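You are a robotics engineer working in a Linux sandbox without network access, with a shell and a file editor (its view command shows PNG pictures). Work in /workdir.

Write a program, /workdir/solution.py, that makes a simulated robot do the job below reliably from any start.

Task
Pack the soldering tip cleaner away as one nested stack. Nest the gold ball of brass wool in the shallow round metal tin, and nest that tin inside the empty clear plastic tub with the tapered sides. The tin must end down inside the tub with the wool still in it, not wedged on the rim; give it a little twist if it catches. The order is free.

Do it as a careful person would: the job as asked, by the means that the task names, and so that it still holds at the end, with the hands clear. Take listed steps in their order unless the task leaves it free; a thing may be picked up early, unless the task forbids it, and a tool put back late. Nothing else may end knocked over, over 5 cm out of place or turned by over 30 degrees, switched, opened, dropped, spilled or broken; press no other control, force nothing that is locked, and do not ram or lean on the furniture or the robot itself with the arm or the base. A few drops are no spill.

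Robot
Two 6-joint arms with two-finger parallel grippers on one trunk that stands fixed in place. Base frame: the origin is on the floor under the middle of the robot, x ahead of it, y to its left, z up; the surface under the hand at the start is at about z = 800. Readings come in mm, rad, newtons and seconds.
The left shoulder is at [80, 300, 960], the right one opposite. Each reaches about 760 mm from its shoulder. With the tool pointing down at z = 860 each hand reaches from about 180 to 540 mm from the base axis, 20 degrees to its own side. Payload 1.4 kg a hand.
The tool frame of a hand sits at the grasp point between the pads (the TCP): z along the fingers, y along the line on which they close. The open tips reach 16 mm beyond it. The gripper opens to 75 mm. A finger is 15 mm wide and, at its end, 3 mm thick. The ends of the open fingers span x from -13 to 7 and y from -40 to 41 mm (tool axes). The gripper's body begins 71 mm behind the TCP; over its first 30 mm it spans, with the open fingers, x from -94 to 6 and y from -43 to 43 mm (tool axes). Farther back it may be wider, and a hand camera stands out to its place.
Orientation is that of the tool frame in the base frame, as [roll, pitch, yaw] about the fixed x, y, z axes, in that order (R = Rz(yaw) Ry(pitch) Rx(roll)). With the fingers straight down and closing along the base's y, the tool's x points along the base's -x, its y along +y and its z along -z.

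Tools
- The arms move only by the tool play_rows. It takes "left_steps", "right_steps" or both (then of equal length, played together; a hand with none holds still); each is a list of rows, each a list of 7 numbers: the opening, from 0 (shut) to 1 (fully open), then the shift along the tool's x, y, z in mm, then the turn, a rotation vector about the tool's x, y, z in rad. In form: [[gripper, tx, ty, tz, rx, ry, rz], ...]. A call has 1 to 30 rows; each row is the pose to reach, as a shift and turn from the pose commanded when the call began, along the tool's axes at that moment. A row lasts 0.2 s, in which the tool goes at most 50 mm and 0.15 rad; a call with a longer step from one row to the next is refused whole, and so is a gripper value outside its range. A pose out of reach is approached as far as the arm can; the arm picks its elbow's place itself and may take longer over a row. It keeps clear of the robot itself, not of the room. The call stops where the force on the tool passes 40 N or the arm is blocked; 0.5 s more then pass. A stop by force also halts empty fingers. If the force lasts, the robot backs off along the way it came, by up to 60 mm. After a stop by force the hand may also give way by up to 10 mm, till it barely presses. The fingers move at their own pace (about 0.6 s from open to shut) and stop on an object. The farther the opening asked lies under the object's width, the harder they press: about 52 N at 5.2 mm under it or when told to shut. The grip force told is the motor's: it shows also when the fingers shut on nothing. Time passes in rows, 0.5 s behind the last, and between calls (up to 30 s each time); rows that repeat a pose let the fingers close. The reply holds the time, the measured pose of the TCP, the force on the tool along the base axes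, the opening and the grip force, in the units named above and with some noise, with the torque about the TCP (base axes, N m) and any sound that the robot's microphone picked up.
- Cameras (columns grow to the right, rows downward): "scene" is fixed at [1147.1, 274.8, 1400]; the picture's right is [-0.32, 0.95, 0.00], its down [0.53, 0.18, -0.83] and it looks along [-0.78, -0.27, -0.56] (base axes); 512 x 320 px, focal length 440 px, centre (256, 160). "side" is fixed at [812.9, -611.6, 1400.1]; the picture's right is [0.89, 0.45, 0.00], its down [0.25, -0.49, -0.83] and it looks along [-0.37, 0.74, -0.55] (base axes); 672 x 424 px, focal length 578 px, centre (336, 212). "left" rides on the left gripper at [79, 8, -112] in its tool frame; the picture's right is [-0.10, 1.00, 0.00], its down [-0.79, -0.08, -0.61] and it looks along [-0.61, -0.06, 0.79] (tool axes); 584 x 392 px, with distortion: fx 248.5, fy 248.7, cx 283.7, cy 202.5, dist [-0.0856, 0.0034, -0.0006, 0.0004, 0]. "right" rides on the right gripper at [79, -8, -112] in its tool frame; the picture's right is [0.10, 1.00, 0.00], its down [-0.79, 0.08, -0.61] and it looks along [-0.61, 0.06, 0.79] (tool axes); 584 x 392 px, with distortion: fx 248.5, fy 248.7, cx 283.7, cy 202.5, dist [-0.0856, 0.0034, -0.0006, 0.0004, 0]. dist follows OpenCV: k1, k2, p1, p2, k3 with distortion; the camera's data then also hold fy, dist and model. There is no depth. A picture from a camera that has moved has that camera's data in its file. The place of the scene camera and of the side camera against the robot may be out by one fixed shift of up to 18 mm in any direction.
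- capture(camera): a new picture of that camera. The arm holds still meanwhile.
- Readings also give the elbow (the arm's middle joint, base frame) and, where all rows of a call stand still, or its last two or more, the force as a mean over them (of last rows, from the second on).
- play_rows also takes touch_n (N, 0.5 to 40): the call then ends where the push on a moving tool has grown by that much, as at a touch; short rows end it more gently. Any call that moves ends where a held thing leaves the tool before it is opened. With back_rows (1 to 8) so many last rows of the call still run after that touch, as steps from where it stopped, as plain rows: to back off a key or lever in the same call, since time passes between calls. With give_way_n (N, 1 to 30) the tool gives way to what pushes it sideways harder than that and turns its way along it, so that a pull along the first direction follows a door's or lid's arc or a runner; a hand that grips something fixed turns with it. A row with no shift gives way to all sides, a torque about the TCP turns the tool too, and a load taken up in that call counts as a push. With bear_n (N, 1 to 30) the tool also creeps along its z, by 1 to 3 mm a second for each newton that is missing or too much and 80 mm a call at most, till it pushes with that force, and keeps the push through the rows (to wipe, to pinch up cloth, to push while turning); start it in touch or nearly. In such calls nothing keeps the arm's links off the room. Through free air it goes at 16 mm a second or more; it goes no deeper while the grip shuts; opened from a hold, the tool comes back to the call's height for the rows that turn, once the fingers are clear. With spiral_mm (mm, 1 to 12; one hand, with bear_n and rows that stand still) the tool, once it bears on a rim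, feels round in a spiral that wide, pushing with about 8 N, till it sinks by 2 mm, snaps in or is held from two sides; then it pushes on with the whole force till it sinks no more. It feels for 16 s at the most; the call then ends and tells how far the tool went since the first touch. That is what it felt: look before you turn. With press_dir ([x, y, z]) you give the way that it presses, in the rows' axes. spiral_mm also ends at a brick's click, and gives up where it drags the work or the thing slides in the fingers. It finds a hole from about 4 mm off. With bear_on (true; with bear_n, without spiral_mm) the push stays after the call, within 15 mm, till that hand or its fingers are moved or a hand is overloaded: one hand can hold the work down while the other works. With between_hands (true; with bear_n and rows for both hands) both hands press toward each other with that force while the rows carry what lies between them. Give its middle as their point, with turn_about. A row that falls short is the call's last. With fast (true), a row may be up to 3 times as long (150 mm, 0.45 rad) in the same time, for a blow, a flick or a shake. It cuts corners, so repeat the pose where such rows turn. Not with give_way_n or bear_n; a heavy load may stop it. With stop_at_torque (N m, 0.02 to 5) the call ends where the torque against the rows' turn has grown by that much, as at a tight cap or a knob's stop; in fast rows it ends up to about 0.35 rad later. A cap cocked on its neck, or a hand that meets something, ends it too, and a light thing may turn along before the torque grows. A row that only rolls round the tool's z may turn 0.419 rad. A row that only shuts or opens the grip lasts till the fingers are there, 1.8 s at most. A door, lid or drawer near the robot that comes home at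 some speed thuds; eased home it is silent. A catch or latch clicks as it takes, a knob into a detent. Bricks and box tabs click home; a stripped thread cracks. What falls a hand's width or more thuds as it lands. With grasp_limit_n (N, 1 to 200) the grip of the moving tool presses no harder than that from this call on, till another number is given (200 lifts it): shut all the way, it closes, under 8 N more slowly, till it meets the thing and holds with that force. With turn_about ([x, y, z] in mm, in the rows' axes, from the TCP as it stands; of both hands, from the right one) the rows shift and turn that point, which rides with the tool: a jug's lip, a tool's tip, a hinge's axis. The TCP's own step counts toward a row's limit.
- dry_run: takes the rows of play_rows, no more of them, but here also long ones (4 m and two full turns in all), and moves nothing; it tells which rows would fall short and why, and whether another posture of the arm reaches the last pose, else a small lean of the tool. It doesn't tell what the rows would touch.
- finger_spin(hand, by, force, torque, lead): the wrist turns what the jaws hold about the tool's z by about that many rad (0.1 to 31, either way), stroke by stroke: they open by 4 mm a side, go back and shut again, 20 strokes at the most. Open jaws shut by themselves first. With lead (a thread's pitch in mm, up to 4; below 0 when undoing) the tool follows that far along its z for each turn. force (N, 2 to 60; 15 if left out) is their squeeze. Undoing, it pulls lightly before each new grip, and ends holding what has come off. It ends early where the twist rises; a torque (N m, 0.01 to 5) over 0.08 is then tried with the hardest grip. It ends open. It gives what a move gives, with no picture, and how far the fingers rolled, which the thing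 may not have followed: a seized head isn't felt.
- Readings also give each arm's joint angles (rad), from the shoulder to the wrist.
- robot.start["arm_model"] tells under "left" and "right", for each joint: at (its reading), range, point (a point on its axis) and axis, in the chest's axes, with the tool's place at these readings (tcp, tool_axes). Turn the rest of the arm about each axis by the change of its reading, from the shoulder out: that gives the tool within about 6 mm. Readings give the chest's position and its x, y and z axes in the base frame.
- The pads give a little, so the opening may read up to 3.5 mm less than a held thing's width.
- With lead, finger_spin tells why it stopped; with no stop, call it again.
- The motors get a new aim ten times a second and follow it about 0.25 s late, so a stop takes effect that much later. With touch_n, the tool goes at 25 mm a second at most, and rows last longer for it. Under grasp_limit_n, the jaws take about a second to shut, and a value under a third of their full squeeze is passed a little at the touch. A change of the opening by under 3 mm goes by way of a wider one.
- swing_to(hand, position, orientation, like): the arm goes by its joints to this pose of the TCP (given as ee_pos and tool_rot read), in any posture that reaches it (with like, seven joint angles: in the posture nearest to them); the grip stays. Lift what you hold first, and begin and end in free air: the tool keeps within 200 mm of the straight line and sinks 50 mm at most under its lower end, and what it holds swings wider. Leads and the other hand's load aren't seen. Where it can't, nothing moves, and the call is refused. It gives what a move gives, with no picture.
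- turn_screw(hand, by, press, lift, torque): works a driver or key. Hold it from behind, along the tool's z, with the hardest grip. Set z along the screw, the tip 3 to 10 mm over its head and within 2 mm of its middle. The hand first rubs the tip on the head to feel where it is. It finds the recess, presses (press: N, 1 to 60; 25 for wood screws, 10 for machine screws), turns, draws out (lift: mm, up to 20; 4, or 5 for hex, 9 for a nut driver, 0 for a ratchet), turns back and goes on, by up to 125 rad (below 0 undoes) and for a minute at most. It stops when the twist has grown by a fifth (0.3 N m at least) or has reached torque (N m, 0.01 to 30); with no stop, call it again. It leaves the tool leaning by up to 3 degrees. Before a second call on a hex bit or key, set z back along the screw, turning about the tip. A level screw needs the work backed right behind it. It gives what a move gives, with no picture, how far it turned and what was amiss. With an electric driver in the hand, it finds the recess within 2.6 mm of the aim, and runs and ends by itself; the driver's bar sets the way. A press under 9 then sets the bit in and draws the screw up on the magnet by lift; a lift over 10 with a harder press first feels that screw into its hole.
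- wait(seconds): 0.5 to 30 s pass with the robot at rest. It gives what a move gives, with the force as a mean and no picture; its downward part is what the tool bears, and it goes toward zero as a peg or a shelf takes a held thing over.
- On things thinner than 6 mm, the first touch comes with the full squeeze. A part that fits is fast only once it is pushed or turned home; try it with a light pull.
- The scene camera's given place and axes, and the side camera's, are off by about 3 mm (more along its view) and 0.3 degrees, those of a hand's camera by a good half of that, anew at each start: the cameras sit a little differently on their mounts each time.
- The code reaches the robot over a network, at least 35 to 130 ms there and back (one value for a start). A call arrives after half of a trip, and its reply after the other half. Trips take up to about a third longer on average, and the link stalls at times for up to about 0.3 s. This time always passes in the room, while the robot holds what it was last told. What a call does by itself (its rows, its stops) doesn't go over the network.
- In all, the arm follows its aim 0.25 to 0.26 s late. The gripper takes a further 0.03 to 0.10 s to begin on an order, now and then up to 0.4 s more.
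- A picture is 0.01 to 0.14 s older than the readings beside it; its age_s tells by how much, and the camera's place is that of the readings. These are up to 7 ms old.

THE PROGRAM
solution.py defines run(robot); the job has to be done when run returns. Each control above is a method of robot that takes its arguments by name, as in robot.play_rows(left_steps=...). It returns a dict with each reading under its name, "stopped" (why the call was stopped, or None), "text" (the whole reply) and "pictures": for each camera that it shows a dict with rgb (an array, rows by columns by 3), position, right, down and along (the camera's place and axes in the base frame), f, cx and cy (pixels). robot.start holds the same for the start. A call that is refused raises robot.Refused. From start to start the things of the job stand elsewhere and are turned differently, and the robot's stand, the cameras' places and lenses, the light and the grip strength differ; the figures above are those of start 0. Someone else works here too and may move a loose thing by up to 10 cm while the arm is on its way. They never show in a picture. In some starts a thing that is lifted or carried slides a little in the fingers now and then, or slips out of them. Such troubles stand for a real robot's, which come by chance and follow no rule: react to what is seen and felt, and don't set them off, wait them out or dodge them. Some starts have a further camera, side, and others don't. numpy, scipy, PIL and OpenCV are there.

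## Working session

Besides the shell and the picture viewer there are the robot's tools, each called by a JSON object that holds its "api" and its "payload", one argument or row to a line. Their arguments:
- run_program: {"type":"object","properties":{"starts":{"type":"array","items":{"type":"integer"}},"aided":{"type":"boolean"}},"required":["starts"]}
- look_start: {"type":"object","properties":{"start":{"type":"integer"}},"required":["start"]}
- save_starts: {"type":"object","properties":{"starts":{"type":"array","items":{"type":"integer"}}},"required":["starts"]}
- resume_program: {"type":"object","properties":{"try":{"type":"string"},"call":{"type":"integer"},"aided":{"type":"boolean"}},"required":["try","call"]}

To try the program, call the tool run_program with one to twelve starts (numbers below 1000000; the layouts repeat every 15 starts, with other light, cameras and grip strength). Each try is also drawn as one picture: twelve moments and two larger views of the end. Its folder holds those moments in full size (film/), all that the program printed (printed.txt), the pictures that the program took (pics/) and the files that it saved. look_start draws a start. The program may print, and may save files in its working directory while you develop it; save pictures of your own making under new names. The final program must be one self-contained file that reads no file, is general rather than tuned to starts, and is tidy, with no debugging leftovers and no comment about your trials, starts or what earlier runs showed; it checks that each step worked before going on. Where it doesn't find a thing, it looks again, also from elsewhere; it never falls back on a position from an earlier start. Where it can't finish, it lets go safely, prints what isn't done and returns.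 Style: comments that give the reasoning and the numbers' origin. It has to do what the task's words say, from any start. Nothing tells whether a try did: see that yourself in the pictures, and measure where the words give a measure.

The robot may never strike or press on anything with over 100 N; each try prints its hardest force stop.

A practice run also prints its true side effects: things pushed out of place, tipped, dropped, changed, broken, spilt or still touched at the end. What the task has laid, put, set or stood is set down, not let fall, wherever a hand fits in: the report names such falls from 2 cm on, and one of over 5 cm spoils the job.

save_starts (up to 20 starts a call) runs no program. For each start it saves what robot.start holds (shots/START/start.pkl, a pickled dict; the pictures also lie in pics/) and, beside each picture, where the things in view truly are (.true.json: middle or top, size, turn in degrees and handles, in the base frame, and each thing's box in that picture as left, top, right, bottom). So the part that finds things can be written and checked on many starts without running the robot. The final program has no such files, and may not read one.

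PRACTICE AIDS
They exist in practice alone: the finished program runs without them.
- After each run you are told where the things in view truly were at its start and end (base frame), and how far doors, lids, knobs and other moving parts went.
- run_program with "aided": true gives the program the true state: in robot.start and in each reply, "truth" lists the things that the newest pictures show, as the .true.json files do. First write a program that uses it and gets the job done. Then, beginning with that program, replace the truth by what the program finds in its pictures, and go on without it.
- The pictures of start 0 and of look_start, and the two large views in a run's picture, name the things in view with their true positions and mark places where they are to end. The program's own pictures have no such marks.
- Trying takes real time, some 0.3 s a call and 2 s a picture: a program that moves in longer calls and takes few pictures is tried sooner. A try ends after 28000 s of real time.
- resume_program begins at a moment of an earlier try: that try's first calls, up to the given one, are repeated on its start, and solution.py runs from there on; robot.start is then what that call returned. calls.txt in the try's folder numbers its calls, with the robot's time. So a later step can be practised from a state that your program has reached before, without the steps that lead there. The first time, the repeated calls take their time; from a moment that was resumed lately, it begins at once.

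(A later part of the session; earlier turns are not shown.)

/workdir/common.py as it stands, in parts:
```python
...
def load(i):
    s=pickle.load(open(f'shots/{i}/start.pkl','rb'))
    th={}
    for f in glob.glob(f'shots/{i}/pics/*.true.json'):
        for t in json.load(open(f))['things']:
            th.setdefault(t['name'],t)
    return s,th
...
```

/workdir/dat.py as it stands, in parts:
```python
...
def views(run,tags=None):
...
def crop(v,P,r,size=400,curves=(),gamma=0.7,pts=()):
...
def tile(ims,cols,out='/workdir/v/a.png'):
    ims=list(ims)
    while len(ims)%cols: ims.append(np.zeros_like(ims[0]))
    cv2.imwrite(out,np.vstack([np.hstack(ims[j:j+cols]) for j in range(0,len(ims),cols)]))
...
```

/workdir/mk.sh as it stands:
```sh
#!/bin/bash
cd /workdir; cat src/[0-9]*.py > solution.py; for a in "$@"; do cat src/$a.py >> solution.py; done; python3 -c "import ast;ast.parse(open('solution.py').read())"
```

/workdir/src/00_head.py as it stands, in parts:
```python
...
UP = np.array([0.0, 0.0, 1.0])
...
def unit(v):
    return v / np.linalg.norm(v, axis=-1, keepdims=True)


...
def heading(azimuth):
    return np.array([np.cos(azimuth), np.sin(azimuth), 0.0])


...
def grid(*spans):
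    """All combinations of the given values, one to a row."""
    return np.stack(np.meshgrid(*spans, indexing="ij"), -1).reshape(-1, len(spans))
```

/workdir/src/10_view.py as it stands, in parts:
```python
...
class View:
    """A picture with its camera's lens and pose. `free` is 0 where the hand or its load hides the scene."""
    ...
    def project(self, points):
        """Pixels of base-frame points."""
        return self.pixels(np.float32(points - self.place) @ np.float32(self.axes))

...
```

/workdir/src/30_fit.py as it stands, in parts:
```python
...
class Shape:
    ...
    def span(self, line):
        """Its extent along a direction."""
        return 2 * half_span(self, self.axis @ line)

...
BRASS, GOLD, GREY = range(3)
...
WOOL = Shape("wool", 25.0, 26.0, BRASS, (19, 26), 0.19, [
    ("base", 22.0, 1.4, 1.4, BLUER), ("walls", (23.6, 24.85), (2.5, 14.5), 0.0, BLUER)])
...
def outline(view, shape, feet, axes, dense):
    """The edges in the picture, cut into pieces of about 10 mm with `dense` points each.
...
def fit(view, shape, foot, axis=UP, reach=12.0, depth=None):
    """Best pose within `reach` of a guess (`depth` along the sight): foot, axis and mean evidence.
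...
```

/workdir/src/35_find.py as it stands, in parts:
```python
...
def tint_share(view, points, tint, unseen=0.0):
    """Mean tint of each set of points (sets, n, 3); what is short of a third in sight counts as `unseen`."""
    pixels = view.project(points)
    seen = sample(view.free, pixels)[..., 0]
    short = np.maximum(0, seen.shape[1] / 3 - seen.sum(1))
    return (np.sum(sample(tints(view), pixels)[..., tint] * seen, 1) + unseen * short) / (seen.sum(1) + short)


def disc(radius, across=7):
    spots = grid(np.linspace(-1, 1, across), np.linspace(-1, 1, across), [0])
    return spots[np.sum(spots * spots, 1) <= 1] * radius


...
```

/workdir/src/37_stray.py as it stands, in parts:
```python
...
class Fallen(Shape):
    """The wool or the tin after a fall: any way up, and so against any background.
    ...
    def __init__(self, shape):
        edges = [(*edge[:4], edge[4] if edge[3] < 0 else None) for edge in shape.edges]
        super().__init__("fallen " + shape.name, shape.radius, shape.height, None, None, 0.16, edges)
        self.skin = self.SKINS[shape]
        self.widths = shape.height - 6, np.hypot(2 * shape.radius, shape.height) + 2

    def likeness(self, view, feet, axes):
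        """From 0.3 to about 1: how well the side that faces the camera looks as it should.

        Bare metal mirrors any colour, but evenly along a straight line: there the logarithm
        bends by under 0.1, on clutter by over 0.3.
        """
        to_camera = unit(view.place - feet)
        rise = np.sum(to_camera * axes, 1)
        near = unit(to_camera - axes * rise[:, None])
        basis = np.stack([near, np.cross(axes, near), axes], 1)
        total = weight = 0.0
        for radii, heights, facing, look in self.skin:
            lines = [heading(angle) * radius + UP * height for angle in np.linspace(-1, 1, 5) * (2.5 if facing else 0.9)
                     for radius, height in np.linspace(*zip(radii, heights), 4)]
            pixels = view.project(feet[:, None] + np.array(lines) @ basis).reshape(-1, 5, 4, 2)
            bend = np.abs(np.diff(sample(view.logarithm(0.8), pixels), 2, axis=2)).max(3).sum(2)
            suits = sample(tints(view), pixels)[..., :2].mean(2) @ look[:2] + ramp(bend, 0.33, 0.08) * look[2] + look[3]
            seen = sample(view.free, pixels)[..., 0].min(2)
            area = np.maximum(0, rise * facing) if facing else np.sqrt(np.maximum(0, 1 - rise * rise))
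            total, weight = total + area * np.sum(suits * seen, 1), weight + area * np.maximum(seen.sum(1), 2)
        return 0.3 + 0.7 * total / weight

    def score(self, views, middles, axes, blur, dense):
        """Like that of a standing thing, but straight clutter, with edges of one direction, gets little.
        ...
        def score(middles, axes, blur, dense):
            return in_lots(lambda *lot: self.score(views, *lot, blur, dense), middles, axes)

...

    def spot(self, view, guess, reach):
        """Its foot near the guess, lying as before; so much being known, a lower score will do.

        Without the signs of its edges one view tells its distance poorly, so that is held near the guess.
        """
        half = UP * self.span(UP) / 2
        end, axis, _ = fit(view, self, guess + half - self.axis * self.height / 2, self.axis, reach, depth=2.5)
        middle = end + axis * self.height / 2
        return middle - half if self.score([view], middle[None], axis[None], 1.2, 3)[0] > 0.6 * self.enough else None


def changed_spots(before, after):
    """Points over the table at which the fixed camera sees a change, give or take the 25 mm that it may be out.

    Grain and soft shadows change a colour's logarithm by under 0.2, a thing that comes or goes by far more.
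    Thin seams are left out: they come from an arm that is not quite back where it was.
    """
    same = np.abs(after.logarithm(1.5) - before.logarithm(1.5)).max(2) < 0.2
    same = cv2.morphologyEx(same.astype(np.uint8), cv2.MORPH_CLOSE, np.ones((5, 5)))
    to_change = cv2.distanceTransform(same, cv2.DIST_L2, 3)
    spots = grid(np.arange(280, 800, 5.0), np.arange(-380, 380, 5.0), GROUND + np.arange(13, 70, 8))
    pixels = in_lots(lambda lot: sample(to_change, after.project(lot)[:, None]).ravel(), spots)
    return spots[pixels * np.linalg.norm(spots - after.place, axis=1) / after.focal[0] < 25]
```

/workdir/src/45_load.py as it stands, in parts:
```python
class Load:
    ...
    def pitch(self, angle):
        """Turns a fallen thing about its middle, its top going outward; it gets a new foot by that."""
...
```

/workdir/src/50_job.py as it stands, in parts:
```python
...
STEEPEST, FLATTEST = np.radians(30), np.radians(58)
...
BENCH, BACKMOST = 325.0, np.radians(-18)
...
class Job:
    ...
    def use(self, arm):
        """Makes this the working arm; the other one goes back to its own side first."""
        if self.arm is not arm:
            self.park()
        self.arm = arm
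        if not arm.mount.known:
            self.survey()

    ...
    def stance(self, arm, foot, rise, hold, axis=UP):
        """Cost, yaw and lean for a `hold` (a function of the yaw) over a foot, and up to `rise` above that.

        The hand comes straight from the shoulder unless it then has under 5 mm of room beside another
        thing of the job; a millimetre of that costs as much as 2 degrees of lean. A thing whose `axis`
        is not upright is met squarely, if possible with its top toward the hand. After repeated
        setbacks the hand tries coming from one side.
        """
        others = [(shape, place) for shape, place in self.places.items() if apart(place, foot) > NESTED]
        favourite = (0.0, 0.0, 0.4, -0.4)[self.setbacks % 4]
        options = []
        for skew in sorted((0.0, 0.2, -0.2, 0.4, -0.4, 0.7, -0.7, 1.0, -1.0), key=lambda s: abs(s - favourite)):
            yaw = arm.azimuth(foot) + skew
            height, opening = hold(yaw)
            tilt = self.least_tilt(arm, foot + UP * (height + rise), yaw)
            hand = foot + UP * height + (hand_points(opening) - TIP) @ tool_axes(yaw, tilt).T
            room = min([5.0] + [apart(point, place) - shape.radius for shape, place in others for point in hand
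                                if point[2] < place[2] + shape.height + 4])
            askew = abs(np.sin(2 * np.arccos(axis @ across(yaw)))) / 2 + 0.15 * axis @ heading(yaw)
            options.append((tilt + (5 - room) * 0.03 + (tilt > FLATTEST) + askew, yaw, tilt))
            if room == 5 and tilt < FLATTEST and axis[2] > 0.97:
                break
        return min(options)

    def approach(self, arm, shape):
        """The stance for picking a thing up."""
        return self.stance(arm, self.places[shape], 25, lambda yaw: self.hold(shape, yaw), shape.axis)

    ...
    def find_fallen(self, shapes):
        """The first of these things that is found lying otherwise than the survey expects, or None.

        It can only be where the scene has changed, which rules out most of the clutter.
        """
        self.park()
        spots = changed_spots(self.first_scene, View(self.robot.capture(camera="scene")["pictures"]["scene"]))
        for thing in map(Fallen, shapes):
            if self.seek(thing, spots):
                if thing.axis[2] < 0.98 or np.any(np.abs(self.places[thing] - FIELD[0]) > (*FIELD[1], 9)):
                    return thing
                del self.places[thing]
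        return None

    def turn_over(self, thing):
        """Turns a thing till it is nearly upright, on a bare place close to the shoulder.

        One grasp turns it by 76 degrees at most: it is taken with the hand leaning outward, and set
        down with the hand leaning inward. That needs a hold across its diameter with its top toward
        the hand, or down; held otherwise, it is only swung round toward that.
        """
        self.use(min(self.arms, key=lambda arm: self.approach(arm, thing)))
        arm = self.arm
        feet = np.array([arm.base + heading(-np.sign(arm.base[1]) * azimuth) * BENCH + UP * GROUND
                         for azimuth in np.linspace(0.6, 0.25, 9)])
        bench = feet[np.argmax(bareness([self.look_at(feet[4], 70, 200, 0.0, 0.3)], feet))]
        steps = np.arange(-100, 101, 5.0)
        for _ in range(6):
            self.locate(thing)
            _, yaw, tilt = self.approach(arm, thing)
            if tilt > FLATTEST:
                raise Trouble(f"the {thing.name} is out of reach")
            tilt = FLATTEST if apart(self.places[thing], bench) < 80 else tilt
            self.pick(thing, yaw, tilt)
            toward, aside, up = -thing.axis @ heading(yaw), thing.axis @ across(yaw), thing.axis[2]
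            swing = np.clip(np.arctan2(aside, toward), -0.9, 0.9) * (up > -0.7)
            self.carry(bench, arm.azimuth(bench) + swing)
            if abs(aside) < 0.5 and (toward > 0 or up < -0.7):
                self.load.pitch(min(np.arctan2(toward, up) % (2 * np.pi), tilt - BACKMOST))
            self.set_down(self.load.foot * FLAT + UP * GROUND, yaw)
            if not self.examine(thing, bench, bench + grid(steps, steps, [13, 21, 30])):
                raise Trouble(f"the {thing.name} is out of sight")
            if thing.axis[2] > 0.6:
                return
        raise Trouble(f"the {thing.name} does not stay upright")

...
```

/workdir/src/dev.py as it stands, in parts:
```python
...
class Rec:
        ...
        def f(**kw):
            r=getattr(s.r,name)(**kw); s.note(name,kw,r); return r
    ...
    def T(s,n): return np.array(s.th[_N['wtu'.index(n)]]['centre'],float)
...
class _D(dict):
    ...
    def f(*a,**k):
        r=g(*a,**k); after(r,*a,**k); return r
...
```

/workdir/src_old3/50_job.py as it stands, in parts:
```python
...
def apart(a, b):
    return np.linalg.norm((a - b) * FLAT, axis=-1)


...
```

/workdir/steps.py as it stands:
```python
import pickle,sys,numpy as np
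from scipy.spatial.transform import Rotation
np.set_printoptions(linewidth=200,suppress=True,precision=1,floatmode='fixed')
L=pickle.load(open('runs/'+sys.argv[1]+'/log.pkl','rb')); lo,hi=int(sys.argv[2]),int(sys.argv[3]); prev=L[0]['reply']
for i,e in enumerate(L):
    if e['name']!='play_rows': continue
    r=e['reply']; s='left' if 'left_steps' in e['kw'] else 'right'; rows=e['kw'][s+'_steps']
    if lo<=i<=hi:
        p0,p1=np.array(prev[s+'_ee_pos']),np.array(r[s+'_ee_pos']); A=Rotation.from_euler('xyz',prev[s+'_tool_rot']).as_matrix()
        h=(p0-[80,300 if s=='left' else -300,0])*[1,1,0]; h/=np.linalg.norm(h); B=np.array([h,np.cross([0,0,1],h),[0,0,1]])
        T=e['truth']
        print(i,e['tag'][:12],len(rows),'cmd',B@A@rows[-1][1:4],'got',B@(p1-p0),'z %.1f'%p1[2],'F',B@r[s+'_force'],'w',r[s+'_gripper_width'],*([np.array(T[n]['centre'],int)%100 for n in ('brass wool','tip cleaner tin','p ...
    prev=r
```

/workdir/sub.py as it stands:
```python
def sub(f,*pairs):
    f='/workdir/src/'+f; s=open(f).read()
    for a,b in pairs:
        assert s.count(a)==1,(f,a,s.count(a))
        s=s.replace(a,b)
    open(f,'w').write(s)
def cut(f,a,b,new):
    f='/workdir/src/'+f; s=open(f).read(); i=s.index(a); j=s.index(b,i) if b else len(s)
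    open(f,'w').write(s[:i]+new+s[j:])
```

```bash
cd /workdir && python3 - <<'E'
import pickle,numpy as np
L=pickle.load(open('runs/036_start47/log.pkl','rb'))
for i in (91,94,96,147,149,250,252,294,296):
    r=L[i]['reply']; s='left' if 'left_steps' in L[i]['kw'] else 'right'
    print(i,r['text'][:200].replace('\n',' | '),r[s+'_ee_pos'],r[s+'_joint angles'])
print(L[0]['reply']['arm_model']['right']['range'])
E
python3 steps.py 036_start47 143 153;python3 steps.py 036_start47 247 266; python3 steps.py 036_start47 291 306; ls runs/036_start47/pics | head -100 | tr '\n' ' '
```

```text
91 time: 242.1 | left_ee_pos: [398.6, 298.3, 886.1] | left_tool_rot: [3.137, 0.005, 3.136] | left_force: [-0.6, 0.2, 0.0] | left_torque: [-0.04, -0.02, -0.02] | left_gripper_width: 74.9 | left_grasp_force: 0.0 | left_ [254.9, -186.7, 947.8] [0.572, -0.71, 0.0, 2.534, 0.599, 1.66, 0.101]
94 time: 246.9 | left_ee_pos: [398.6, 298.2, 886.1] | left_tool_rot: [3.137, 0.005, 3.136] | left_force: [-0.4, 0.3, 0.4] | left_torque: [-0.01, -0.03, 0.0] | left_gripper_width: 74.9 | left_grasp_force: 0.1 | left_jo [303.8, -156.0, 890.9] [0.93, -0.236, 0.0, 2.656, 0.079, 2.459, 0.771]
96 time: 248.0 | left_ee_pos: [398.6, 298.3, 886.1] | left_tool_rot: [3.137, 0.005, 3.136] | left_force: [-1.5, -0.6, 0.9] | left_torque: [-0.03, -0.03, -0.01] | left_gripper_width: 74.9 | left_grasp_force: 0.2 | left [306.8, -154.3, 888.4] [0.925, -0.22, 0.0, 2.663, 0.04, 2.456, 0.766]
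147 time: 381.0 | left_ee_pos: [399.4, 298.5, 886.4] | left_tool_rot: [3.137, 0.007, 3.135] | left_force: [-1.3, -1.0, -0.2] | left_torque: [-0.01, -0.02, 0.0] | left_gripper_width: 74.9 | left_grasp_force: 0.1 | left_ [256.2, -197.4, 950.9] [0.468, -0.71, 0.0, 2.51, 0.642, 1.539, -0.051]
149 time: 385.2 | left_ee_pos: [399.4, 298.5, 886.3] | left_tool_rot: [3.137, 0.007, 3.135] | left_force: [-1.9, -0.1, 1.2] | left_torque: [-0.03, -0.01, -0.07] | left_gripper_width: 74.9 | left_grasp_force: 0.1 | left [208.6, -161.0, 974.4] [1.408, -1.51, 0.0, 2.957, 0.503, 2.611, 1.033]
250 time: 616.4 | left_ee_pos: [298.3, 165.8, 885.0] | left_tool_rot: [-3.113, 0.972, 2.622] | left_force: [1.0, 1.8, 1.8] | left_torque: [0.03, 0.02, -0.03] | left_gripper_width: 74.5 | left_grasp_force: 0.0 | left_jo [298.3, 165.8, 885.0] [0.48, -0.545, 0.0, 2.894, -0.178, 1.51, -0.023]
252 time: 618.0 | left_ee_pos: [310.2, 158.6, 859.9] | left_tool_rot: [-3.109, 0.995, 2.628] | left_force: [0.4, 1.1, 2.7] | left_torque: [0.03, 0.05, -0.02] | left_gripper_width: 74.5 | left_grasp_force: 0.1 | left_jo [310.2, 158.6, 859.9] [0.482, -0.325, 0.0, 2.943, -0.469, 1.511, -0.017]
294 time: 688.7 | left_ee_pos: [325.9, 153.5, 913.7] | left_tool_rot: [-3.121, 0.977, 2.848] | left_force: [0.9, 1.3, 2.4] | left_torque: [0.04, 0.03, -0.05] | left_gripper_width: 74.5 | left_grasp_force: 0.1 | left_jo [325.9, 153.5, 913.7] [0.607, -0.442, 0.0, 2.716, -0.091, 1.808, 0.178]
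296 time: 690.2 | left_ee_pos: [337.7, 148.8, 884.5] | left_tool_rot: [-3.11, 1.002, 2.854] | left_force: [-0.8, -0.7, 3.3] | left_torque: [0.0, 0.04, 0.02] | left_gripper_width: 74.5 | left_grasp_force: 0.1 | left_joi [337.7, 148.8, 884.5] [0.593, -0.281, 0.0, 2.787, -0.351, 1.796, 0.168]
[[-2.58309, 3.01942], [-1.53589, 2.05949], [0.0, 0.0], [0.03491, 3.05433], [-1.53589, 1.53589], [0.03491, 3.10669], [-2.05949, 2.05949]]
144 locate 11 cmd [-35.2  13.7 -57.6] got [-32.0  10.9 -50.0] z 951.9 F [ 2.6 -0.7  3.9] w 74.9
146 pick 3 cmd [0.0 0.0 0.0] got [-0.3 -0.1 -1.0] z 950.9 F [ 1.6 -0.6  2.2] w 74.9
147 pick 17 cmd [ 63.2  13.5 -57.0] got [0.0 0.0 0.0] z 950.9 F [ 2.0 -1.3  1.8] w 74.9
149 pick 17 cmd [-23.2  53.6  22.9] got [-22.8  55.4  23.5] z 974.4 F [5.3 8.1 7.0] w 74.9
151 locate 19 cmd [  5.4 -58.4 -33.2] got [  1.0 -26.4 -20.9] z 953.5 F [-2.8 -0.1 -3.9] w 74.9
153 let_go 3 cmd [0.0 0.0 0.0] got [ 0.0 -0.1 -0.1] z 953.4 F [-1.4  0.6 -1.6] w 74.9
247 locate 13 cmd [-29.4 -38.9   4.0] got [-24.4 -32.3   6.0] z 940.5 F [1.0 2.2 0.6] w 74.5
249 pick 3 cmd [0.0 0.0 0.0] got [ 0.0  0.0 -0.1] z 940.4 F [1.2 1.1 2.4] w 74.5
250 pick 12 cmd [ 53.8  -6.6 -56.6] got [ 54.4  -5.4 -55.4] z 885.0 F [-0.0  2.1  1.8] w 74.5
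252 pick 5 cmd [ 13.5  -0.7 -24.8] got [ 13.9   0.1 -25.1] z 859.9 F [-0.2  1.1  2.7] w 74.5
254 pick 2 cmd [ 1.6 -1.3 -4.9] got [ 1.4 -1.9 -5.2] z 854.7 F [0.6 0.9 3.0] w 74.5
255 pick 2 cmd [ 0.5 -0.0 -4.1] got [ 0.8 -0.4 -3.5] z 851.2 F [-0.2  0.7  2.5] w 74.5
256 pick 2 cmd [-0.2  0.7 -2.6] got [-0.0  0.6 -3.0] z 848.2 F [-0.8  0.4  2.6] w 74.5
257 pick 2 cmd [-0.2 -0.0 -2.0] got [ 0.4  0.3 -1.6] z 846.6 F [0.1 0.2 2.1] w 74.5
258 pick 2 cmd [-0.5  0.7 -2.0] got [-1.1  0.4 -2.6] z 844.0 F [ 0.0 -0.6  2.0] w 74.5
260 pick 2 cmd [-1.3  0.0 -4.9] got [-1.5 -0.1 -5.0] z 839.0 F [1.0 0.5 2.9] w 74.5
261 pick 2 cmd [-0.1  0.1 -4.9] got [ 0.0  0.1 -4.5] z 834.5 F [-0.5  0.2  2.5] w 74.5
262 pick 2 cmd [-0.1 -1.6 -3.2] got [ 0.2 -1.5 -3.3] z 831.2 F [0.8 0.1 0.5] w 74.5
263 pick 2 cmd [-0.3  1.1 -2.0] got [-0.4  0.7 -2.5] z 828.7 F [ 0.6 -1.0  1.7] w 74.5
264 pick 2 cmd [ 0.1  0.4 -2.0] got [-0.7  0.4 -2.8] z 825.9 F [ 0.5 -0.6  2.7] w 74.5
266 pick 3 cmd [0.0 0.0 0.0] got [-0.3  0.1 -0.4] z 825.5 F [-0.4 -1.0  2.0] w 47.5
291 locate 13 cmd [  3.5 -37.1   4.9] got [  4.9 -36.6   7.9] z 942.1 F [1.6 0.8 2.3] w 74.5
293 pick 3 cmd [0.0 0.0 0.0] got [-0.1 -0.1 -0.1] z 942.0 F [0.8 1.2 0.8] w 74.5
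294 pick 11 cmd [ 54.7  -2.9 -31.3] got [ 56.2  -2.9 -28.3] z 913.7 F [0.1 1.6 2.4] w 74.5
296 pick 4 cmd [ 12.5   2.5 -28.5] got [ 12.5   2.0 -29.2] z 884.5 F [-0.3 -1.0  3.3] w 74.5
298 pick 2 cmd [-1.2  2.2 -5.0] got [-0.6  2.1 -5.0] z 879.5 F [-0.4 -0.7  1.5] w 74.5
299 pick 2 cmd [-1.5  2.0 -5.0] got [-2.0  2.1 -5.1] z 874.4 F [-0.6 -0.8  2.5] w 74.5
300 pick 2 cmd [-1.0  2.3 -3.4] got [-0.6  2.5 -2.9] z 871.5 F [-0.5 -1.1  2.5] w 74.5
301 pick 2 cmd [-0.6  0.4 -2.3] got [-0.7  0.3 -3.2] z 868.3 F [ 1.5 -1.1  0.6] w 74.5
302 pick 2 cmd [ 0.0 -0.1 -2.0] got [-0.6  0.2 -2.1] z 866.2 F [ 0.5 -1.5  2.1] w 74.5
304 locate 4 cmd [ 5.1 -0.3 32.4] got [ 1.9 -0.4 26.2] z 892.4 F [ 0.6  0.1 -3.1] w 74.5
305 locate 12 cmd [-74.0  -0.1  46.0] got [-72.9  -0.4  46.1] z 938.5 F [-0.9 -0.9 -2.3] w 74.5
050_right.json 050_right.png 052_right.json 052_right.png 054_right.json 054_right.png 057_right.json 057_right.png 065_left.json 065_left.png 067_left.json 067_left.png 070_left.json 070_left.png 072_left.json 072_left.png 077_scene.json 077_scene.png 081_right.json 081_right.png 083_right.json 083_right.png 085_right.json 085_right.png 088_right.json 088_right.png 091_right.json 091_right.png 093_right.json 093_right.png 096_right.json 096_right.png 098_right.json 098_right.png 105_right.json 105_right.png 112_right.json 112_right.png 118_right.json 118_right.png 140_right.json 140_right.png 142_right.json 142_right.png 145_right.json 145_right.png 147_right.json 147_right.png 150_right.json 150_right.png 153_right.json 153_right.png 155_right.json 155_right.png 161_right.json 161_right.png 163_right.json 163_right.png 165_right.json 165_right.png 167_right.json 167_right.png 174_left.json 174_left.png 176_left.json 176_left.png 178_left.json 178_left.png 180_left.json 180_left.png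 185_scene.json 185_scene.png 189_right.json 189_right.png 191_right.json 191_right.png 193_right.json 193_right.png 195_right.json 195_right.png 198_right.json 198_right.png 200_right.json 200_right.png 202_right.json 202_right.png 204_right.json 204_right.png 207_right.json 207_right.png 209_right.json 209_right.png 212_right.json 212_right.png 214_right.json 214_right.png 216_right.json 216_right.png 220_right.json 220_right.png 
```

```bash
cd /workdir && cat dat.py; cat t44.py; cat sub.py
```

```text
import pickle,sys,glob,numpy as np,time,os
np.set_printoptions(linewidth=200,suppress=True,precision=1)
exec(''.join(open(f).read() for f in sorted(glob.glob('/workdir/src/[0-9]*.py'))))
NAMES={'w':'brass wool','t':'tip cleaner tin','u':'plastic tub'}
def views(run,tags=None):
    L=pickle.load(open(run+'/log.pkl','rb')); out=[]
    for i,e in enumerate(L):
        if e['name']=='capture' and 'view' in e and (tags is None or e['tag'] in tags):
            h=e['kw']['camera']; v=View(e['reply']['pictures'][h],e['tcp'],e['tool']); v.place,v.axes=e['view']['place'],e['view']['axes']
            v.tag,v.tcp,v.tool,v.side,v.width,v.i,v.run=e['tag'],e['tcp'],e['tool'],h,e['width'],i,run
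            v.T={k:np.array(e['truth'][n]['centre'],float) for k,n in NAMES.items() if n in e['truth']}
            v.tilt={k:e['truth'][n]['tilt'] for k,n in NAMES.items() if n in e['truth']}
            v.hide_hand(v.tcp,v.tool,v.width); out.append(v)
    return out
def crop(v,P,r,size=400,curves=(),gamma=0.7,pts=()):
    c=v.project(P); d=(P-v.place)@v.axes[:,2]; h=r*v.focal[0]/d; s=size/(2*h)
    M=np.array([[-s,0,size/2+s*c[0]],[0,-s,size/2+s*c[1]]])
    im=cv2.warpAffine((255*(v.rgb[:,:,::-1]/255.)**gamma).astype(np.uint8),M,(size,size),flags=cv2.INTER_CUBIC)
    for cu,col in curves:
        for u in v.project(cu)@M[:,:2].T+M[:,2]:
            if np.abs(u).max()<5000: cv2.circle(im,(int(round(u[0])),int(round(u[1]))),1,col,-1)
    for cu,col in pts:
        for u in cu@M[:,:2].T+M[:,2]:
            if np.abs(u).max()<5000: cv2.circle(im,(int(round(u[0])),int(round(u[1]))),1,col,-1)
    cv2.putText(im,v.run.split('_')[-1][5:]+' '+v.tag,(3,14),0,0.5,(0,255,255),1)
    return im
def tile(ims,cols,out='/workdir/v/a.png'):
    ims=list(ims)
    while len(ims)%cols: ims.append(np.zeros_like(ims[0]))
    cv2.imwrite(out,np.vstack([np.hstack(ims[j:j+cols]) for j in range(0,len(ims),cols)]))
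FULL_TIN=FULL
SH={'w':WOOL,'t':TIN,'u':TUB}
def foot(v,k): return v.T[k]+{'w':-13,'t':-12.4,'u':-23.6}[k]*UP
def show(v,k,f,a,r=None,size=380):
    sh=SH[k]; p,w,l,i=outline(v,sh,f[None],a[None],3)
    p=p.reshape(-1,2); ok=sample(v.free,p[None])[0,:,0]>.9
    return crop(v,f+a*sh.height/2,r or sh.radius*1.45,size,pts=[(p[ok],(0,255,0)),(p[~ok],(0,0,255))])
from dat import *
D=pickle.load(open('close.pkl','rb')); k=sys.argv[1]; ims=[]
for d in D:
    if d['k']!='t' and k=='t': continue
    L=Fallen(WOOL if k=='w' else TIN); S=d['spots']; S=S[apart(S,d['T'][d['k']]+[20,-30,0])<130]
    if k=='w' and d['k']=='t' and d['r'] not in (15,16,23,24): continue
    if k==d['k']: S=S[np.linalg.norm(S-d['T'][k],axis=1)>50]
    s,m,a=L.find(d['views'],S)
    print(d['r'],d['side'][0],'-> %.2f'%s,*((q,(m-d['T'][q]).round().astype(int)) for q in 'tu'),'tilt %.0f'%np.degrees(np.arccos(a[2])),flush=True)
    for v in d['views']: v.cache={}
def sub(f,*pairs):
    f='/workdir/src/'+f; s=open(f).read()
    for a,b in pairs:
        assert s.count(a)==1,(f,a,s.count(a))
        s=s.replace(a,b)
    open(f,'w').write(s)
def cut(f,a,b,new):
    f='/workdir/src/'+f; s=open(f).read(); i=s.index(a); j=s.index(b,i) if b else len(s)
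    open(f,'w').write(s[:i]+new+s[j:])
```

```bash
cd /workdir && cat > t50.py <<'E'
from dat import *
V=[v for v in views('runs/036_start47') if v.i in (284,286,288,290,292,295,297,303)]
ims=[]
ax=np.array([np.sin(np.radians(87))*np.cos(np.radians(161)),np.sin(np.radians(87))*np.sin(np.radians(161)),np.cos(np.radians(87))])
for v in V:
    sh=Fallen(WOOL); f=v.T['w']-ax*13
    p,w,l,i=outline(v,sh,f[None],ax[None],3); p=p.reshape(-1,2)
    ims.append(crop(v,v.T['w'],55,300,pts=[(p,(0,255,0))]))
    print(v.i,v.side,v.place.round(),np.linalg.norm(v.place-v.T['w']).round(),v.project(v.T['w']))
tile(ims,4)
E
python3 t50.py
```

```text
284 left [ 142.  262. 1064.] 345.0 [293.5 109.7]
286 left [129. 162. 986.] 283.0 [288.2 129.1]
288 left [144. 259. 938.] 270.0 [294.7 145. ]
290 left [223. 326. 987.] 281.0 [300.7 132.3]
292 left [168. 253. 977.] 270.0 [284.   98.6]
295 left [197. 199. 912.] 193.0 [271.6  58. ]
297 left [209. 195. 879.] 169.0 [276.   91.7]
303 left [209. 203. 861.] 167.0 [266.4 122.6]
```

View /workdir/v/a.png

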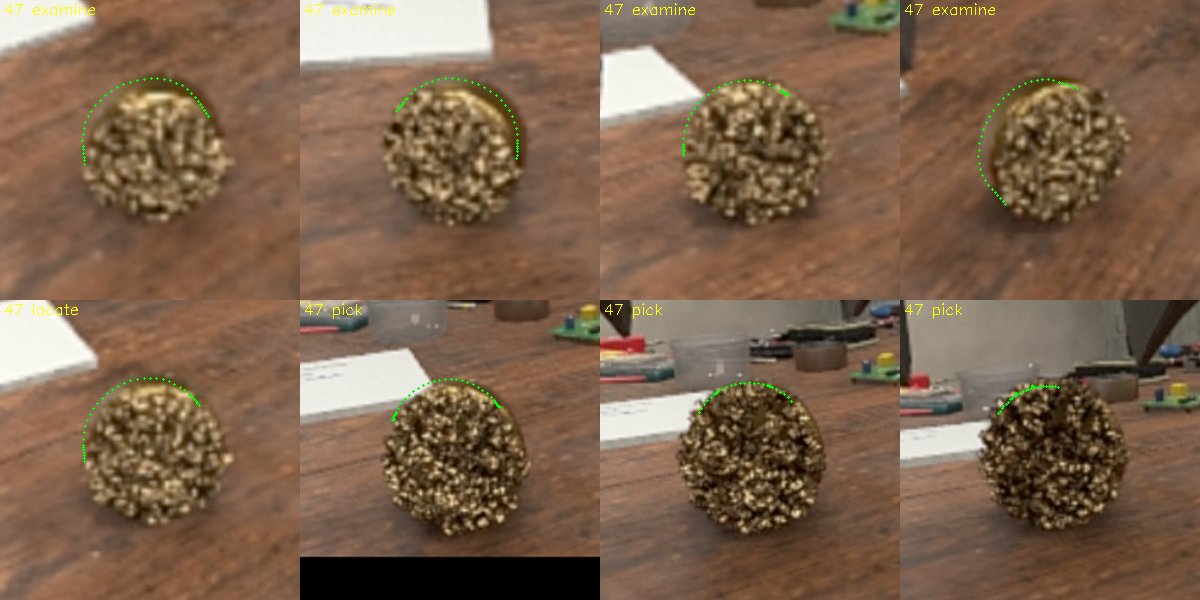

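```bash
cd /workdir && python3 - <<'E'
from sub import *
cut('37_stray.py','    def spot(self, view, guess, reach):','def changed_spots','''    def spot(self, view, guess, reach):
        """Its foot near the guess, lying as before; so much being known, a lower score will do.

        Without the signs of its edges one view tells its distance poorly, so that is held near the
        guess. Seen from its top the wool is all curls, without a sharp edge, and their colour decides.
        """
        middle = guess + UP * self.span(UP) / 2
        sight = unit(middle - view.place)
        if self.kind is WOOL and self.axis @ sight < -0.8:
            side, steps = unit(np.cross(sight, UP)), np.arange(-reach, reach + 1)
            plane = np.array([side, np.cross(side, sight), sight])
            shifts = grid(steps, steps, [0]) @ plane
            share = tint_share(view, middle + self.axis * 6 + shifts[:, None] + disc(27, across=15) @ plane, BRASS)
            return guess + shifts[share.argmax()] if share.max() > 0.5 else None
        end, axis, _ = fit(view, self, middle - self.axis * self.height / 2, self.axis, reach, depth=2.5)
        found = end + axis * self.height / 2
        return guess + found - middle if self.score([view], found[None], axis[None], 1.2, 3)[0] > 0.1 else None


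''')
sub('37_stray.py',('''        self.skin = self.SKINS[shape]
''','''        self.kind = shape
'''),('in self.skin:','in self.SKINS[self.kind]:'),
('def changed_spots(before, after):','def changed_spots(before, after, near):'),
('''    Thin seams are left out: they come from an arm that is not quite back where it was.
''','''    Thin seams are left out: they come from an arm that is not quite back where it was. As an arm may
    hide it, the ground within 50 mm of `near` counts as changed too.
'''),
('''    return spots[pixels * np.linalg.norm(spots - after.place, axis=1) / after.focal[0] < 25]''',
'''    changed = pixels * np.linalg.norm(spots - after.place, axis=1) / after.focal[0] < 25
    return spots[changed if near is None else changed | (apart(spots, near) < 50)]'''))
sub('50_job.py',
('''        spots = changed_spots(self.first_scene, View(self.robot.capture(camera="scene")["pictures"]["scene"]))
''','''        scene = View(self.robot.capture(camera="scene")["pictures"]["scene"])
        spots = changed_spots(self.first_scene, scene, self.last_held)
'''),
('''            options.append((tilt + (5 - room) * 0.03 + (tilt > FLATTEST) + askew, yaw, tilt))
            if room == 5 and tilt < FLATTEST and axis[2] > 0.97:''',
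'''            options.append((tilt + (5 - room) * 0.03 + (tilt > FLATTEST) + askew, yaw, tilt))
            if room == 5 and tilt < FLATTEST and askew < 0.1 and abs(axis[2]) > 0.97:'''),
('''self.use(min(self.arms, key=lambda arm: self.approach(arm, thing)))''',
'''self.use(min(self.arms, key=lambda arm: self.approach(arm, thing)[0] + apart(self.places[thing], arm.base) / 1000))'''),
('''            tilt = FLATTEST if apart(self.places[thing], bench) < 80 else tilt
''','''            if apart(self.places[thing], bench) < 80 and apart(self.places[thing], arm.base) > BENCH - 30:
                tilt = FLATTEST
'''),
('''            if abs(aside) < 0.5 and (toward > 0 or up < -0.7):
                self.load.pitch(min(np.arctan2(toward, up) % (2 * np.pi), tilt - BACKMOST))
''','''            wrong = np.arctan2(toward, up) % (2 * np.pi)
            if abs(aside) < 0.5 and wrong - (tilt - BACKMOST) < np.radians(112):  # Beyond that it would topple back.
                self.load.pitch(min(wrong, tilt - BACKMOST))
'''))
E
cat > t51.py <<'E'
from dat import *
V=[v for v in views('runs/036_start47') if v.i in (284,286,288,290,292,295,297,303)]
ax=np.array([np.sin(np.radians(87))*np.cos(np.radians(161)),np.sin(np.radians(87))*np.sin(np.radians(161)),np.cos(np.radians(87))])
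for v in V:
    sh=Fallen(WOOL); sh.axis=ax; h=UP*sh.span(UP)/2
    out=[]
    for d in ([-8,3,3],[-3,-4,0],[-3,8,6]):
        f=sh.spot(v,v.T['w']+d-h,11.0); out.append(None if f is None else (f+h-v.T['w']).round())
    print(v.i,round(ax@unit(v.T['w']-v.place),2),*out)
E
python3 t51.py
```

```text
284 -0.75 [-9.  4.  3.] [-4.  2. -2.] [-9.  4.  3.]
286 -0.83 [-6. -2.  6.] [-0. -2.  3.] [-4. -2.  5.]
288 -0.92 [-6.  3.  6.] [ 1. -0.  3.] [-6.  3.  6.]
290 -0.7 [-10.   7.   5.] [-6. -8. -3.] [-12.   9.   6.]
292 -0.84 [-6.  2.  7.] [ 1. -1.  2.] [-6.  2.  7.]
295 -0.92 [-8.  1.  5.] [-1. -1.  1.] [-7. -0.  4.]
297 -0.96 [-8.  3.  4.] [-1. -1.  2.] [-6.  2.  3.]
303 -0.98 [-8.  2.  4.] [-1. -0.  0.] [-6.  2.  1.]
```

```bash
cd /workdir && python3 - <<'E'
from sub import *
sub('50_job.py',(' and askew < 0.1 and abs',' and abs'))
E
python3 mkres.py $(cat odd.txt) && wc solution.py
```

```text
   1546   13136 3910385 solution.py
```

{"api": "resume_program", "payload": {
  "try": "027_start47",
  "call": 34,
  "aided": true
}}

```text
start 47: the program ran to its end; ended at 788 s after 367 calls; force stops 0; side effects: brass wool tipped; picture: runs/037_start47/film.png
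truly, at the start (base frame, mm): brass wool middle [687.0, -185.0, 813.0], turned 178.0 degrees; tip cleaner tin middle [630.0, -50.0, 812.0], turned -90.0 degrees; plastic tub middle [642.0, 73.0, 824.0], turned -137.0 degrees; rechargeable battery middle [510.0, 298.0, 828.0], turned -38.0 degrees; rechargeable battery middle [508.0, 276.0, 828.0], turned -15.0 degrees; rechargeable battery middle [511.0, 319.0, 828.0], turned -61.0 degrees; rechargeable battery middle [513.0, 341.0, 828.0], turned -84.0 degrees; cross-head terminal screw middle [523.0, -306.0, 828.0], turned to 0.0 degrees (shut 0.0, open 340.0); battery rack middle [512.0, 330.0, 808.0], turned -94.0 degrees; slotted terminal screw middle [527.0, -274.0, 828.0], turned to 0.0 degrees (shut 0.0, open 340.0); rechargeable battery middle [514.0, 362.0, 828.0], turned -107.0 degrees; terminal block middle [525.0, -290.0, 813.0], turned -97.0 degrees; rechargeable battery middle [516.0, 384.0, 828.0], turned -130.0 degrees; cleaning brush middle [515.0, -430.0, 817.0], turned -78.0 degrees; repair form pad middle [529.0, 176.0, 803.0], turned -97.0 degrees; radio board middle [535.0, -165.0, 809.0], turned -114.0 degrees
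truly, at the end (base frame, mm): brass wool middle [357.0, -155.0, 825.0], turned 104.0 degrees; tip cleaner tin middle [630.0, -50.0, 812.0], turned -90.0 degrees; plastic tub middle [642.0, 73.0, 824.0], turned -137.0 degrees; rechargeable battery middle [510.0, 298.0, 828.0], turned -38.0 degrees; rechargeable battery middle [508.0, 276.0, 828.0], turned -15.0 degrees; rechargeable battery middle [511.0, 319.0, 828.0], turned -61.0 degrees; rechargeable battery middle [513.0, 341.0, 828.0], turned -84.0 degrees; cross-head terminal screw middle [523.0, -306.0, 828.0], turned to 0.0 degrees (shut 0.0, open 340.0); battery rack middle [512.0, 330.0, 808.0], turned -94.0 degrees; rechargeable battery middle [514.0, 362.0, 828.0], turned -107.0 degrees; terminal block middle [525.0, -290.0, 813.0], turned -97.0 degrees; rechargeable battery middle [516.0, 384.0, 828.0], turned -130.0 degrees; cleaning brush middle [515.0, -430.0, 817.0], turned -78.0 degrees; repair form pad middle [529.0, 176.0, 803.0], turned -97.0 degrees; radio board middle [534.0, -165.0, 809.0], turned -112.0 degrees; sponge middle [512.0, 480.0, 816.0]
truly, parts that move: cross-head terminal screw turns from 0 (shut) to 340 (open) degrees: 0 at the start, 0 to 0 on the way, 0 at the end; slotted terminal screw turns from 0 (shut) to 340 (open) degrees: 0 at the start, 0 to 0 on the way, 0 at the end; pouch zip slides from 0 (shut) to 110 (open) mm: 0 at the start, 0 to 0 on the way, 0 at the end; tool drawer slides from 0 (shut) to 300 (open) mm: 0 at the start, 0 to 0 on the way, 0 at the end
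T: resumed
T: the fallen wool has been moved
T: the fallen wool has been moved
T: the fallen wool has been moved
T: the fallen wool has been moved
Not done: the wool, tin and tub are not one stack, as the fallen wool has been moved.
```

```bash
cd /workdir && grep -v "match\|search\|aimed\|mount" runs/037_start47/notes.txt | cut -c1-130 | head -70
```

```text
1 TROUBLE  resumed ool614,-143,813/180 tin630,-50,812/0 tub642,73,824/0
25 STOCK ['wool', 'tin', 'tub']
29 FIND seek wool* 8297 0.19 [ 7. -2.  1.] tilt 177 az -52
38 FIND examine wool* 5923 0.21 [11.  0. -7.] tilt 178 az -8
42    fit locate wool* [13. -3. -7.] tilt 177 az -24 0.26
45    fit pick wool* [10. -3. -5.] tilt 178 az -4 0.27
47    fit pick wool* [ 9. -1. -3.] tilt 177 az -48 0.26
52    fit pick wool* [ 9.  1. -3.] tilt 178 az -22 0.24
58    fit pick wool* [ 7.  1. -1.] tilt 178 az -39 0.22
59 PICKED wool* right tilt 35 skew -0.0 tips up 11.4 fwd 2.5 lat -0.5 w 48.6 ool615,-144,813/179 tin630,-50,812/0 tub642,73,824/0
73 sunk True [-0.4 -0.4  0.7] ool343,-159,813/180 tin630,-50,812/0 tub642,73,824/0
75 SET DOWN ool344,-159,813/180 tin630,-50,812/0 tub642,73,824/0
83 FIND examine wool* 4923 0.18 [ 9.  4. -7.] tilt 178 az 8
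85    fit locate wool* [10.  2. -5.] tilt 177 az -8 0.22
88    fit pick wool* [ 8.  2. -0.] tilt 178 az -29 0.18
90    fit pick wool* [4. 1. 2.] tilt 177 az -13 0.19
95    fit pick wool* [ 2. -1.  4.] tilt 179 az 92 0.26
102    fit pick wool* [3. 2. 5.] tilt 177 az 44 0.24
103 PICKED wool* right tilt 58 skew -0.0 tips up 12.7 fwd -0.7 lat -2.2 w 48.2 ool345,-162,813/179 tin630,-50,812/0 tub642,73,824/
107 PITCH 76 [ 2.  4. -0.] tilt 107 az -151 ool349,-157,873/105 tin630,-50,812/0 tub642,73,824/0
118 sunk True [-0.7 -0.8 -0.5] ool348,-158,827/105 tin630,-50,812/0 tub642,73,824/0
120 SET DOWN ool357,-155,825/85 tin630,-50,812/0 tub642,73,824/0
128 FIND examine wool* 4923 0.19 [ 5. -1. -2.] tilt 90 az -146
155 TROUBLE pick the fallen wool has been moved ool357,-155,825/85 tin630,-50,812/0 tub642,73,824/0
177 STOCK ['wool', 'tin', 'tub']
181 FIND seek wool* 9377 0.13 [378. -21.   0.] tilt 88 az 98
190 FIND examine wool* 2892 0.07 [347.  33.   1.] tilt 92 az -33
198 FIND examine wool* 4018 0.20 [ 6.  0. -1.] tilt 90 az -146
226 TROUBLE pick the fallen wool has been moved ool357,-155,825/85 tin630,-50,812/0 tub642,73,824/0
248 STOCK ['wool', 'tin', 'tub']
252 FIND seek wool* 9453 0.13 [366.  12.   8.] tilt 61 az 132
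261 FIND examine wool* 3057 0.06 [351.  35.   0.] tilt 91 az -41
269 FIND examine wool* 4019 0.20 [ 2. -1. -0.] tilt 89 az -156
297 TROUBLE pick the fallen wool has been moved ool357,-155,825/85 tin630,-50,812/0 tub642,73,824/0
319 STOCK ['wool', 'tin', 'tub']
323 FIND seek wool* 9470 0.14 [ 3. -4.  1.] tilt 78 az -155
332 FIND examine wool* 4041 0.20 [-2. -0. -0.] tilt 90 az -171
336    fit locate wool* [ 0. -2.  2.] tilt 89 az -171 0.22
360    fit locate wool* [-0. -4.  2.] tilt 88 az -172 0.23
360 TROUBLE pick the fallen wool has been moved ool357,-155,825/85 tin630,-50,812/0 tub642,73,824/0
367 END ool357,-155,825/85 tin630,-50,812/0 tub642,73,824/0
```

```bash
cd /workdir && python3 steps.py 037_start47 129 156; cat > t52.py <<'E'
from dat import *
V=[v for v in views('runs/037_start47') if 129<=v.i<=156]
az=np.radians(-146); ax=heading(az)
ims=[]; sh=Fallen(WOOL); sh.axis=ax; h=UP*sh.span(UP)/2; g=V[0].T['w']+[5,-1,-2]-h
for v in V:
    f=sh.spot(v,g,11.0); print(v.i,v.tag,None if f is None else (f+h-v.T['w']).round(),(v.tcp-v.T['w']).round())
    g=g if f is None else f
    v.rgb=(v.rgb*(0.5+0.5*v.free[...,None])).astype(np.uint8)
    ims.append(crop(v,v.T['w'],65,300,curves=[([g+h+ax*6],(0,255,0))]))
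tile(ims,4)
E
python3 t52.py
```

```text
129 locate 11 cmd [ -2.9 -43.4   5.7] got [ -2.5 -43.3   9.9] z 949.9 F [-0.6 -0.1  1.4] w 74.9
131 pick 3 cmd [0.0 0.0 0.0] got [ 0.2 -0.2  0.0] z 949.9 F [1.0 1.8 1.1] w 74.9
132 pick 11 cmd [ 56.0  -4.1 -33.9] got [ 56.4  -3.9 -32.9] z 917.0 F [-0.3  0.4  2.3] w 74.9
134 pick 5 cmd [ 14.4   0.6 -23.3] got [ 14.9   0.4 -23.6] z 893.4 F [0.0 0.1 2.4] w 74.9
136 pick 2 cmd [ 1.5  0.2 -4.9] got [ 1.7 -0.3 -4.2] z 889.2 F [-0.7 -0.1  1.6] w 74.9
137 pick 2 cmd [ 0.1 -0.1 -4.3] got [ 0.7 -0.0 -5.2] z 884.0 F [-0.4 -0.7  2.7] w 74.9
138 pick 2 cmd [-0.4  0.0 -2.2] got [-0.5 -0.1 -1.6] z 882.4 F [-0.6  0.4  2.3] w 74.9
139 pick 2 cmd [-0.0 -0.1 -2.0] got [ 0.1 -0.2 -2.6] z 879.8 F [ 0.4 -0.8  1.2] w 74.9
140 pick 2 cmd [-0.1  0.4 -2.0] got [-0.5  1.2 -2.0] z 877.8 F [-0.7  0.1  1.8] w 74.9
142 pick 2 cmd [ 0.3 -0.4 -4.7] got [ 0.3 -0.3 -4.6] z 873.2 F [0.1 1.1 2.5] w 74.9
143 pick 2 cmd [ 0.0 -0.3 -4.9] got [ 0.2 -0.2 -5.2] z 868.0 F [-0.1  0.4  2.1] w 74.9
144 pick 2 cmd [-0.2  0.1 -4.9] got [-0.1  0.5 -4.6] z 863.4 F [-0.2  0.5  3.3] w 74.9
145 pick 2 cmd [-0.1 -0.5 -4.9] got [-0.3 -0.8 -5.2] z 858.2 F [-0.1 -0.7  1.9] w 74.9
146 pick 2 cmd [ 0.1 -0.1 -4.9] got [-0.4  0.2 -5.5] z 852.7 F [-1.3  1.0  1.8] w 74.9
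147 pick 2 cmd [ 0.5 -0.1 -4.5] got [ 0.3 -0.3 -4.2] z 848.5 F [1.0 0.5 2.1] w 74.9
148 pick 2 cmd [ 0.3 -0.4 -2.9] got [ 0.9 -0.5 -2.6] z 845.9 F [-0.1  0.7  3.2] w 74.9
149 pick 2 cmd [-0.5  1.6 -2.0] got [-0.5  0.9 -2.3] z 843.6 F [-0.4 -0.3  3.1] w 74.9
150 pick 2 cmd [-0.0 -0.4 -1.8] got [ 0.5 -0.1 -1.0] z 842.6 F [ 0.1 -0.0  3.0] w 74.9
151 pick 2 cmd [-0.4 -0.2 -2.0] got [-0.8  0.2 -2.7] z 839.9 F [0.6 0.6 2.8] w 74.9
153 locate 9 cmd [ 5.2 -1.1 68.2] got [ 1.6 -0.8 61.4] z 901.3 F [ 1.4  1.1 -2.0] w 74.9
154 locate 12 cmd [-72.7   4.6  44.0] got [-71.6   4.1  44.2] z 945.5 F [ 0.6 -1.8 -3.1] w 74.9
156 let_go 3 cmd [0.0 0.0 0.0] got [ 0.1 -0.0  0.1] z 945.6 F [ 0.2 -1.0 -3.0] w 74.9
130 locate [6. 2. 1.] [-68. -36. 120.]
133 pick [ 8. -0.  1.] [-14. -13.  86.]
135 pick [8. 1. 2.] [-1. -6. 62.]
141 pick [7. 1. 2.] [ 0. -4. 47.]
152 pick None [ 0. -5.  9.]
155 locate [6. 3. 1.] [-66. -34. 116.]
```

View /workdir/v/a.png

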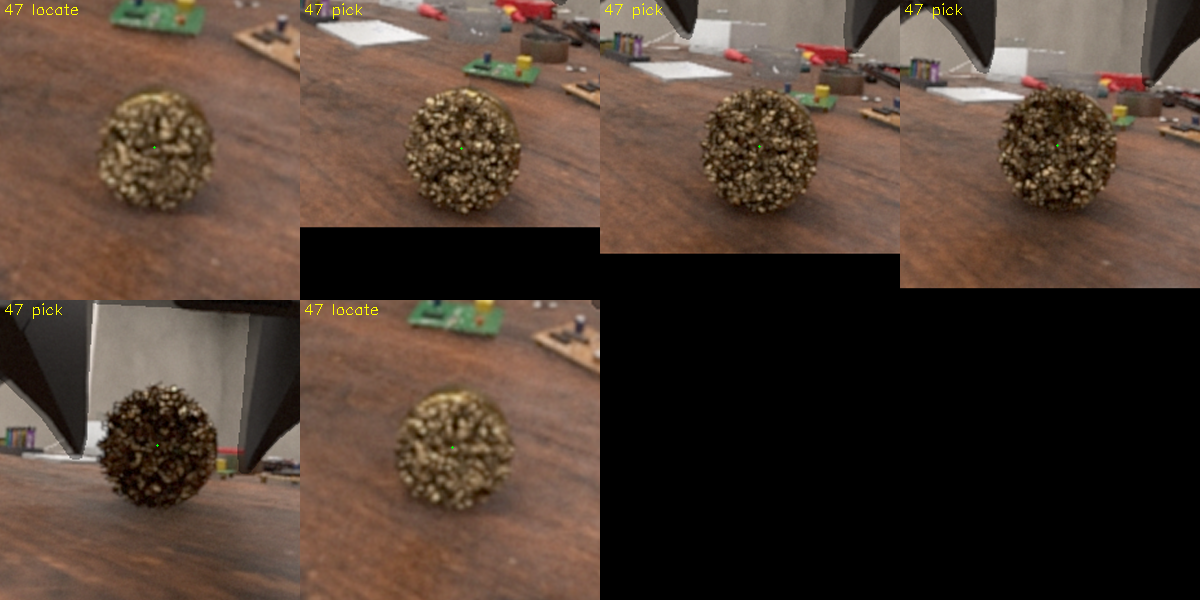

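```bash
cd /workdir && cat > t53.py <<'E'
from dat import *
V=[v for v in views('runs/037_start47') if v.tag=='pick' and v.i>129]
sh=Fallen(WOOL); sh.axis=heading(np.radians(-146))
for v in V:
    middle=v.T['w']+[6,1,1]; sight=unit(middle-v.place)
    side, steps = unit(np.cross(sight, UP)), np.arange(-11,12)
    plane = np.array([side, np.cross(side, sight), sight])
    shifts = grid(steps, steps, [0]) @ plane
    share = tint_share(v, middle + sh.axis * 6 + shifts[:, None] + disc(27, across=15) @ plane, BRASS)
    print(v.i,'%.2f'%share.max(),shifts[share.argmax()].round(),end=' | ')
E
python3 t53.py
```

```text
133 0.82 [ 2. -1.  1.] | 135 0.80 [ 2. -1.  1.] | 141 0.71 [ 1. -1.  1.] | 152 0.36 [ 3. -4.  3.] | 205 0.82 [ 3. -1.  3.] | 207 0.75 [ 2. -1.  4.] | 213 0.71 [ 2. -1.  4.] | 223 0.33 [ 4. -4.  5.] | 276 0.85 [-0.  2.  2.] | 278 0.82 [-0.  2.  2.] | 284 0.76 [-1.  2.  0.] | 294 0.30 [-1.  2.  3.] | 339 0.86 [-2.  5.  0.] | 341 0.84 [-1.  3.  0.] | 347 0.68 [-1.  3.  1.] | 357 0.30 [-1.  3.  1.] | 
```

```bash
cd /workdir && python3 - <<'E'
from sub import *
sub('37_stray.py',('if share.max() > 0.5 else None','if share.max() > 0.2 else None  # 0.3 in the hand\'s shadow.'))
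E
echo " 037_start47:128" >> odd.txt; python3 mkres.py $(cat odd.txt)
```

```text
Traceback (most recent call last):
  File "/workdir/mkres.py", line 7, in <module>
    r=[e['reply'] for e in L[:int(call)+1] if 'left_ee_pos' in e['reply'] and 'right_ee_pos' in e['reply']][-1]; cam=json.load(open(f'runs/{run}/pics/000_scene.json'))
                                                                                                                               ~~~~^^^^^^^^^^^^^^^^^^^^^^^^^^^^^^^^^^^
FileNotFoundError: [Errno 2] No such file or directory: 'runs/037_start47/pics/000_scene.json'
```

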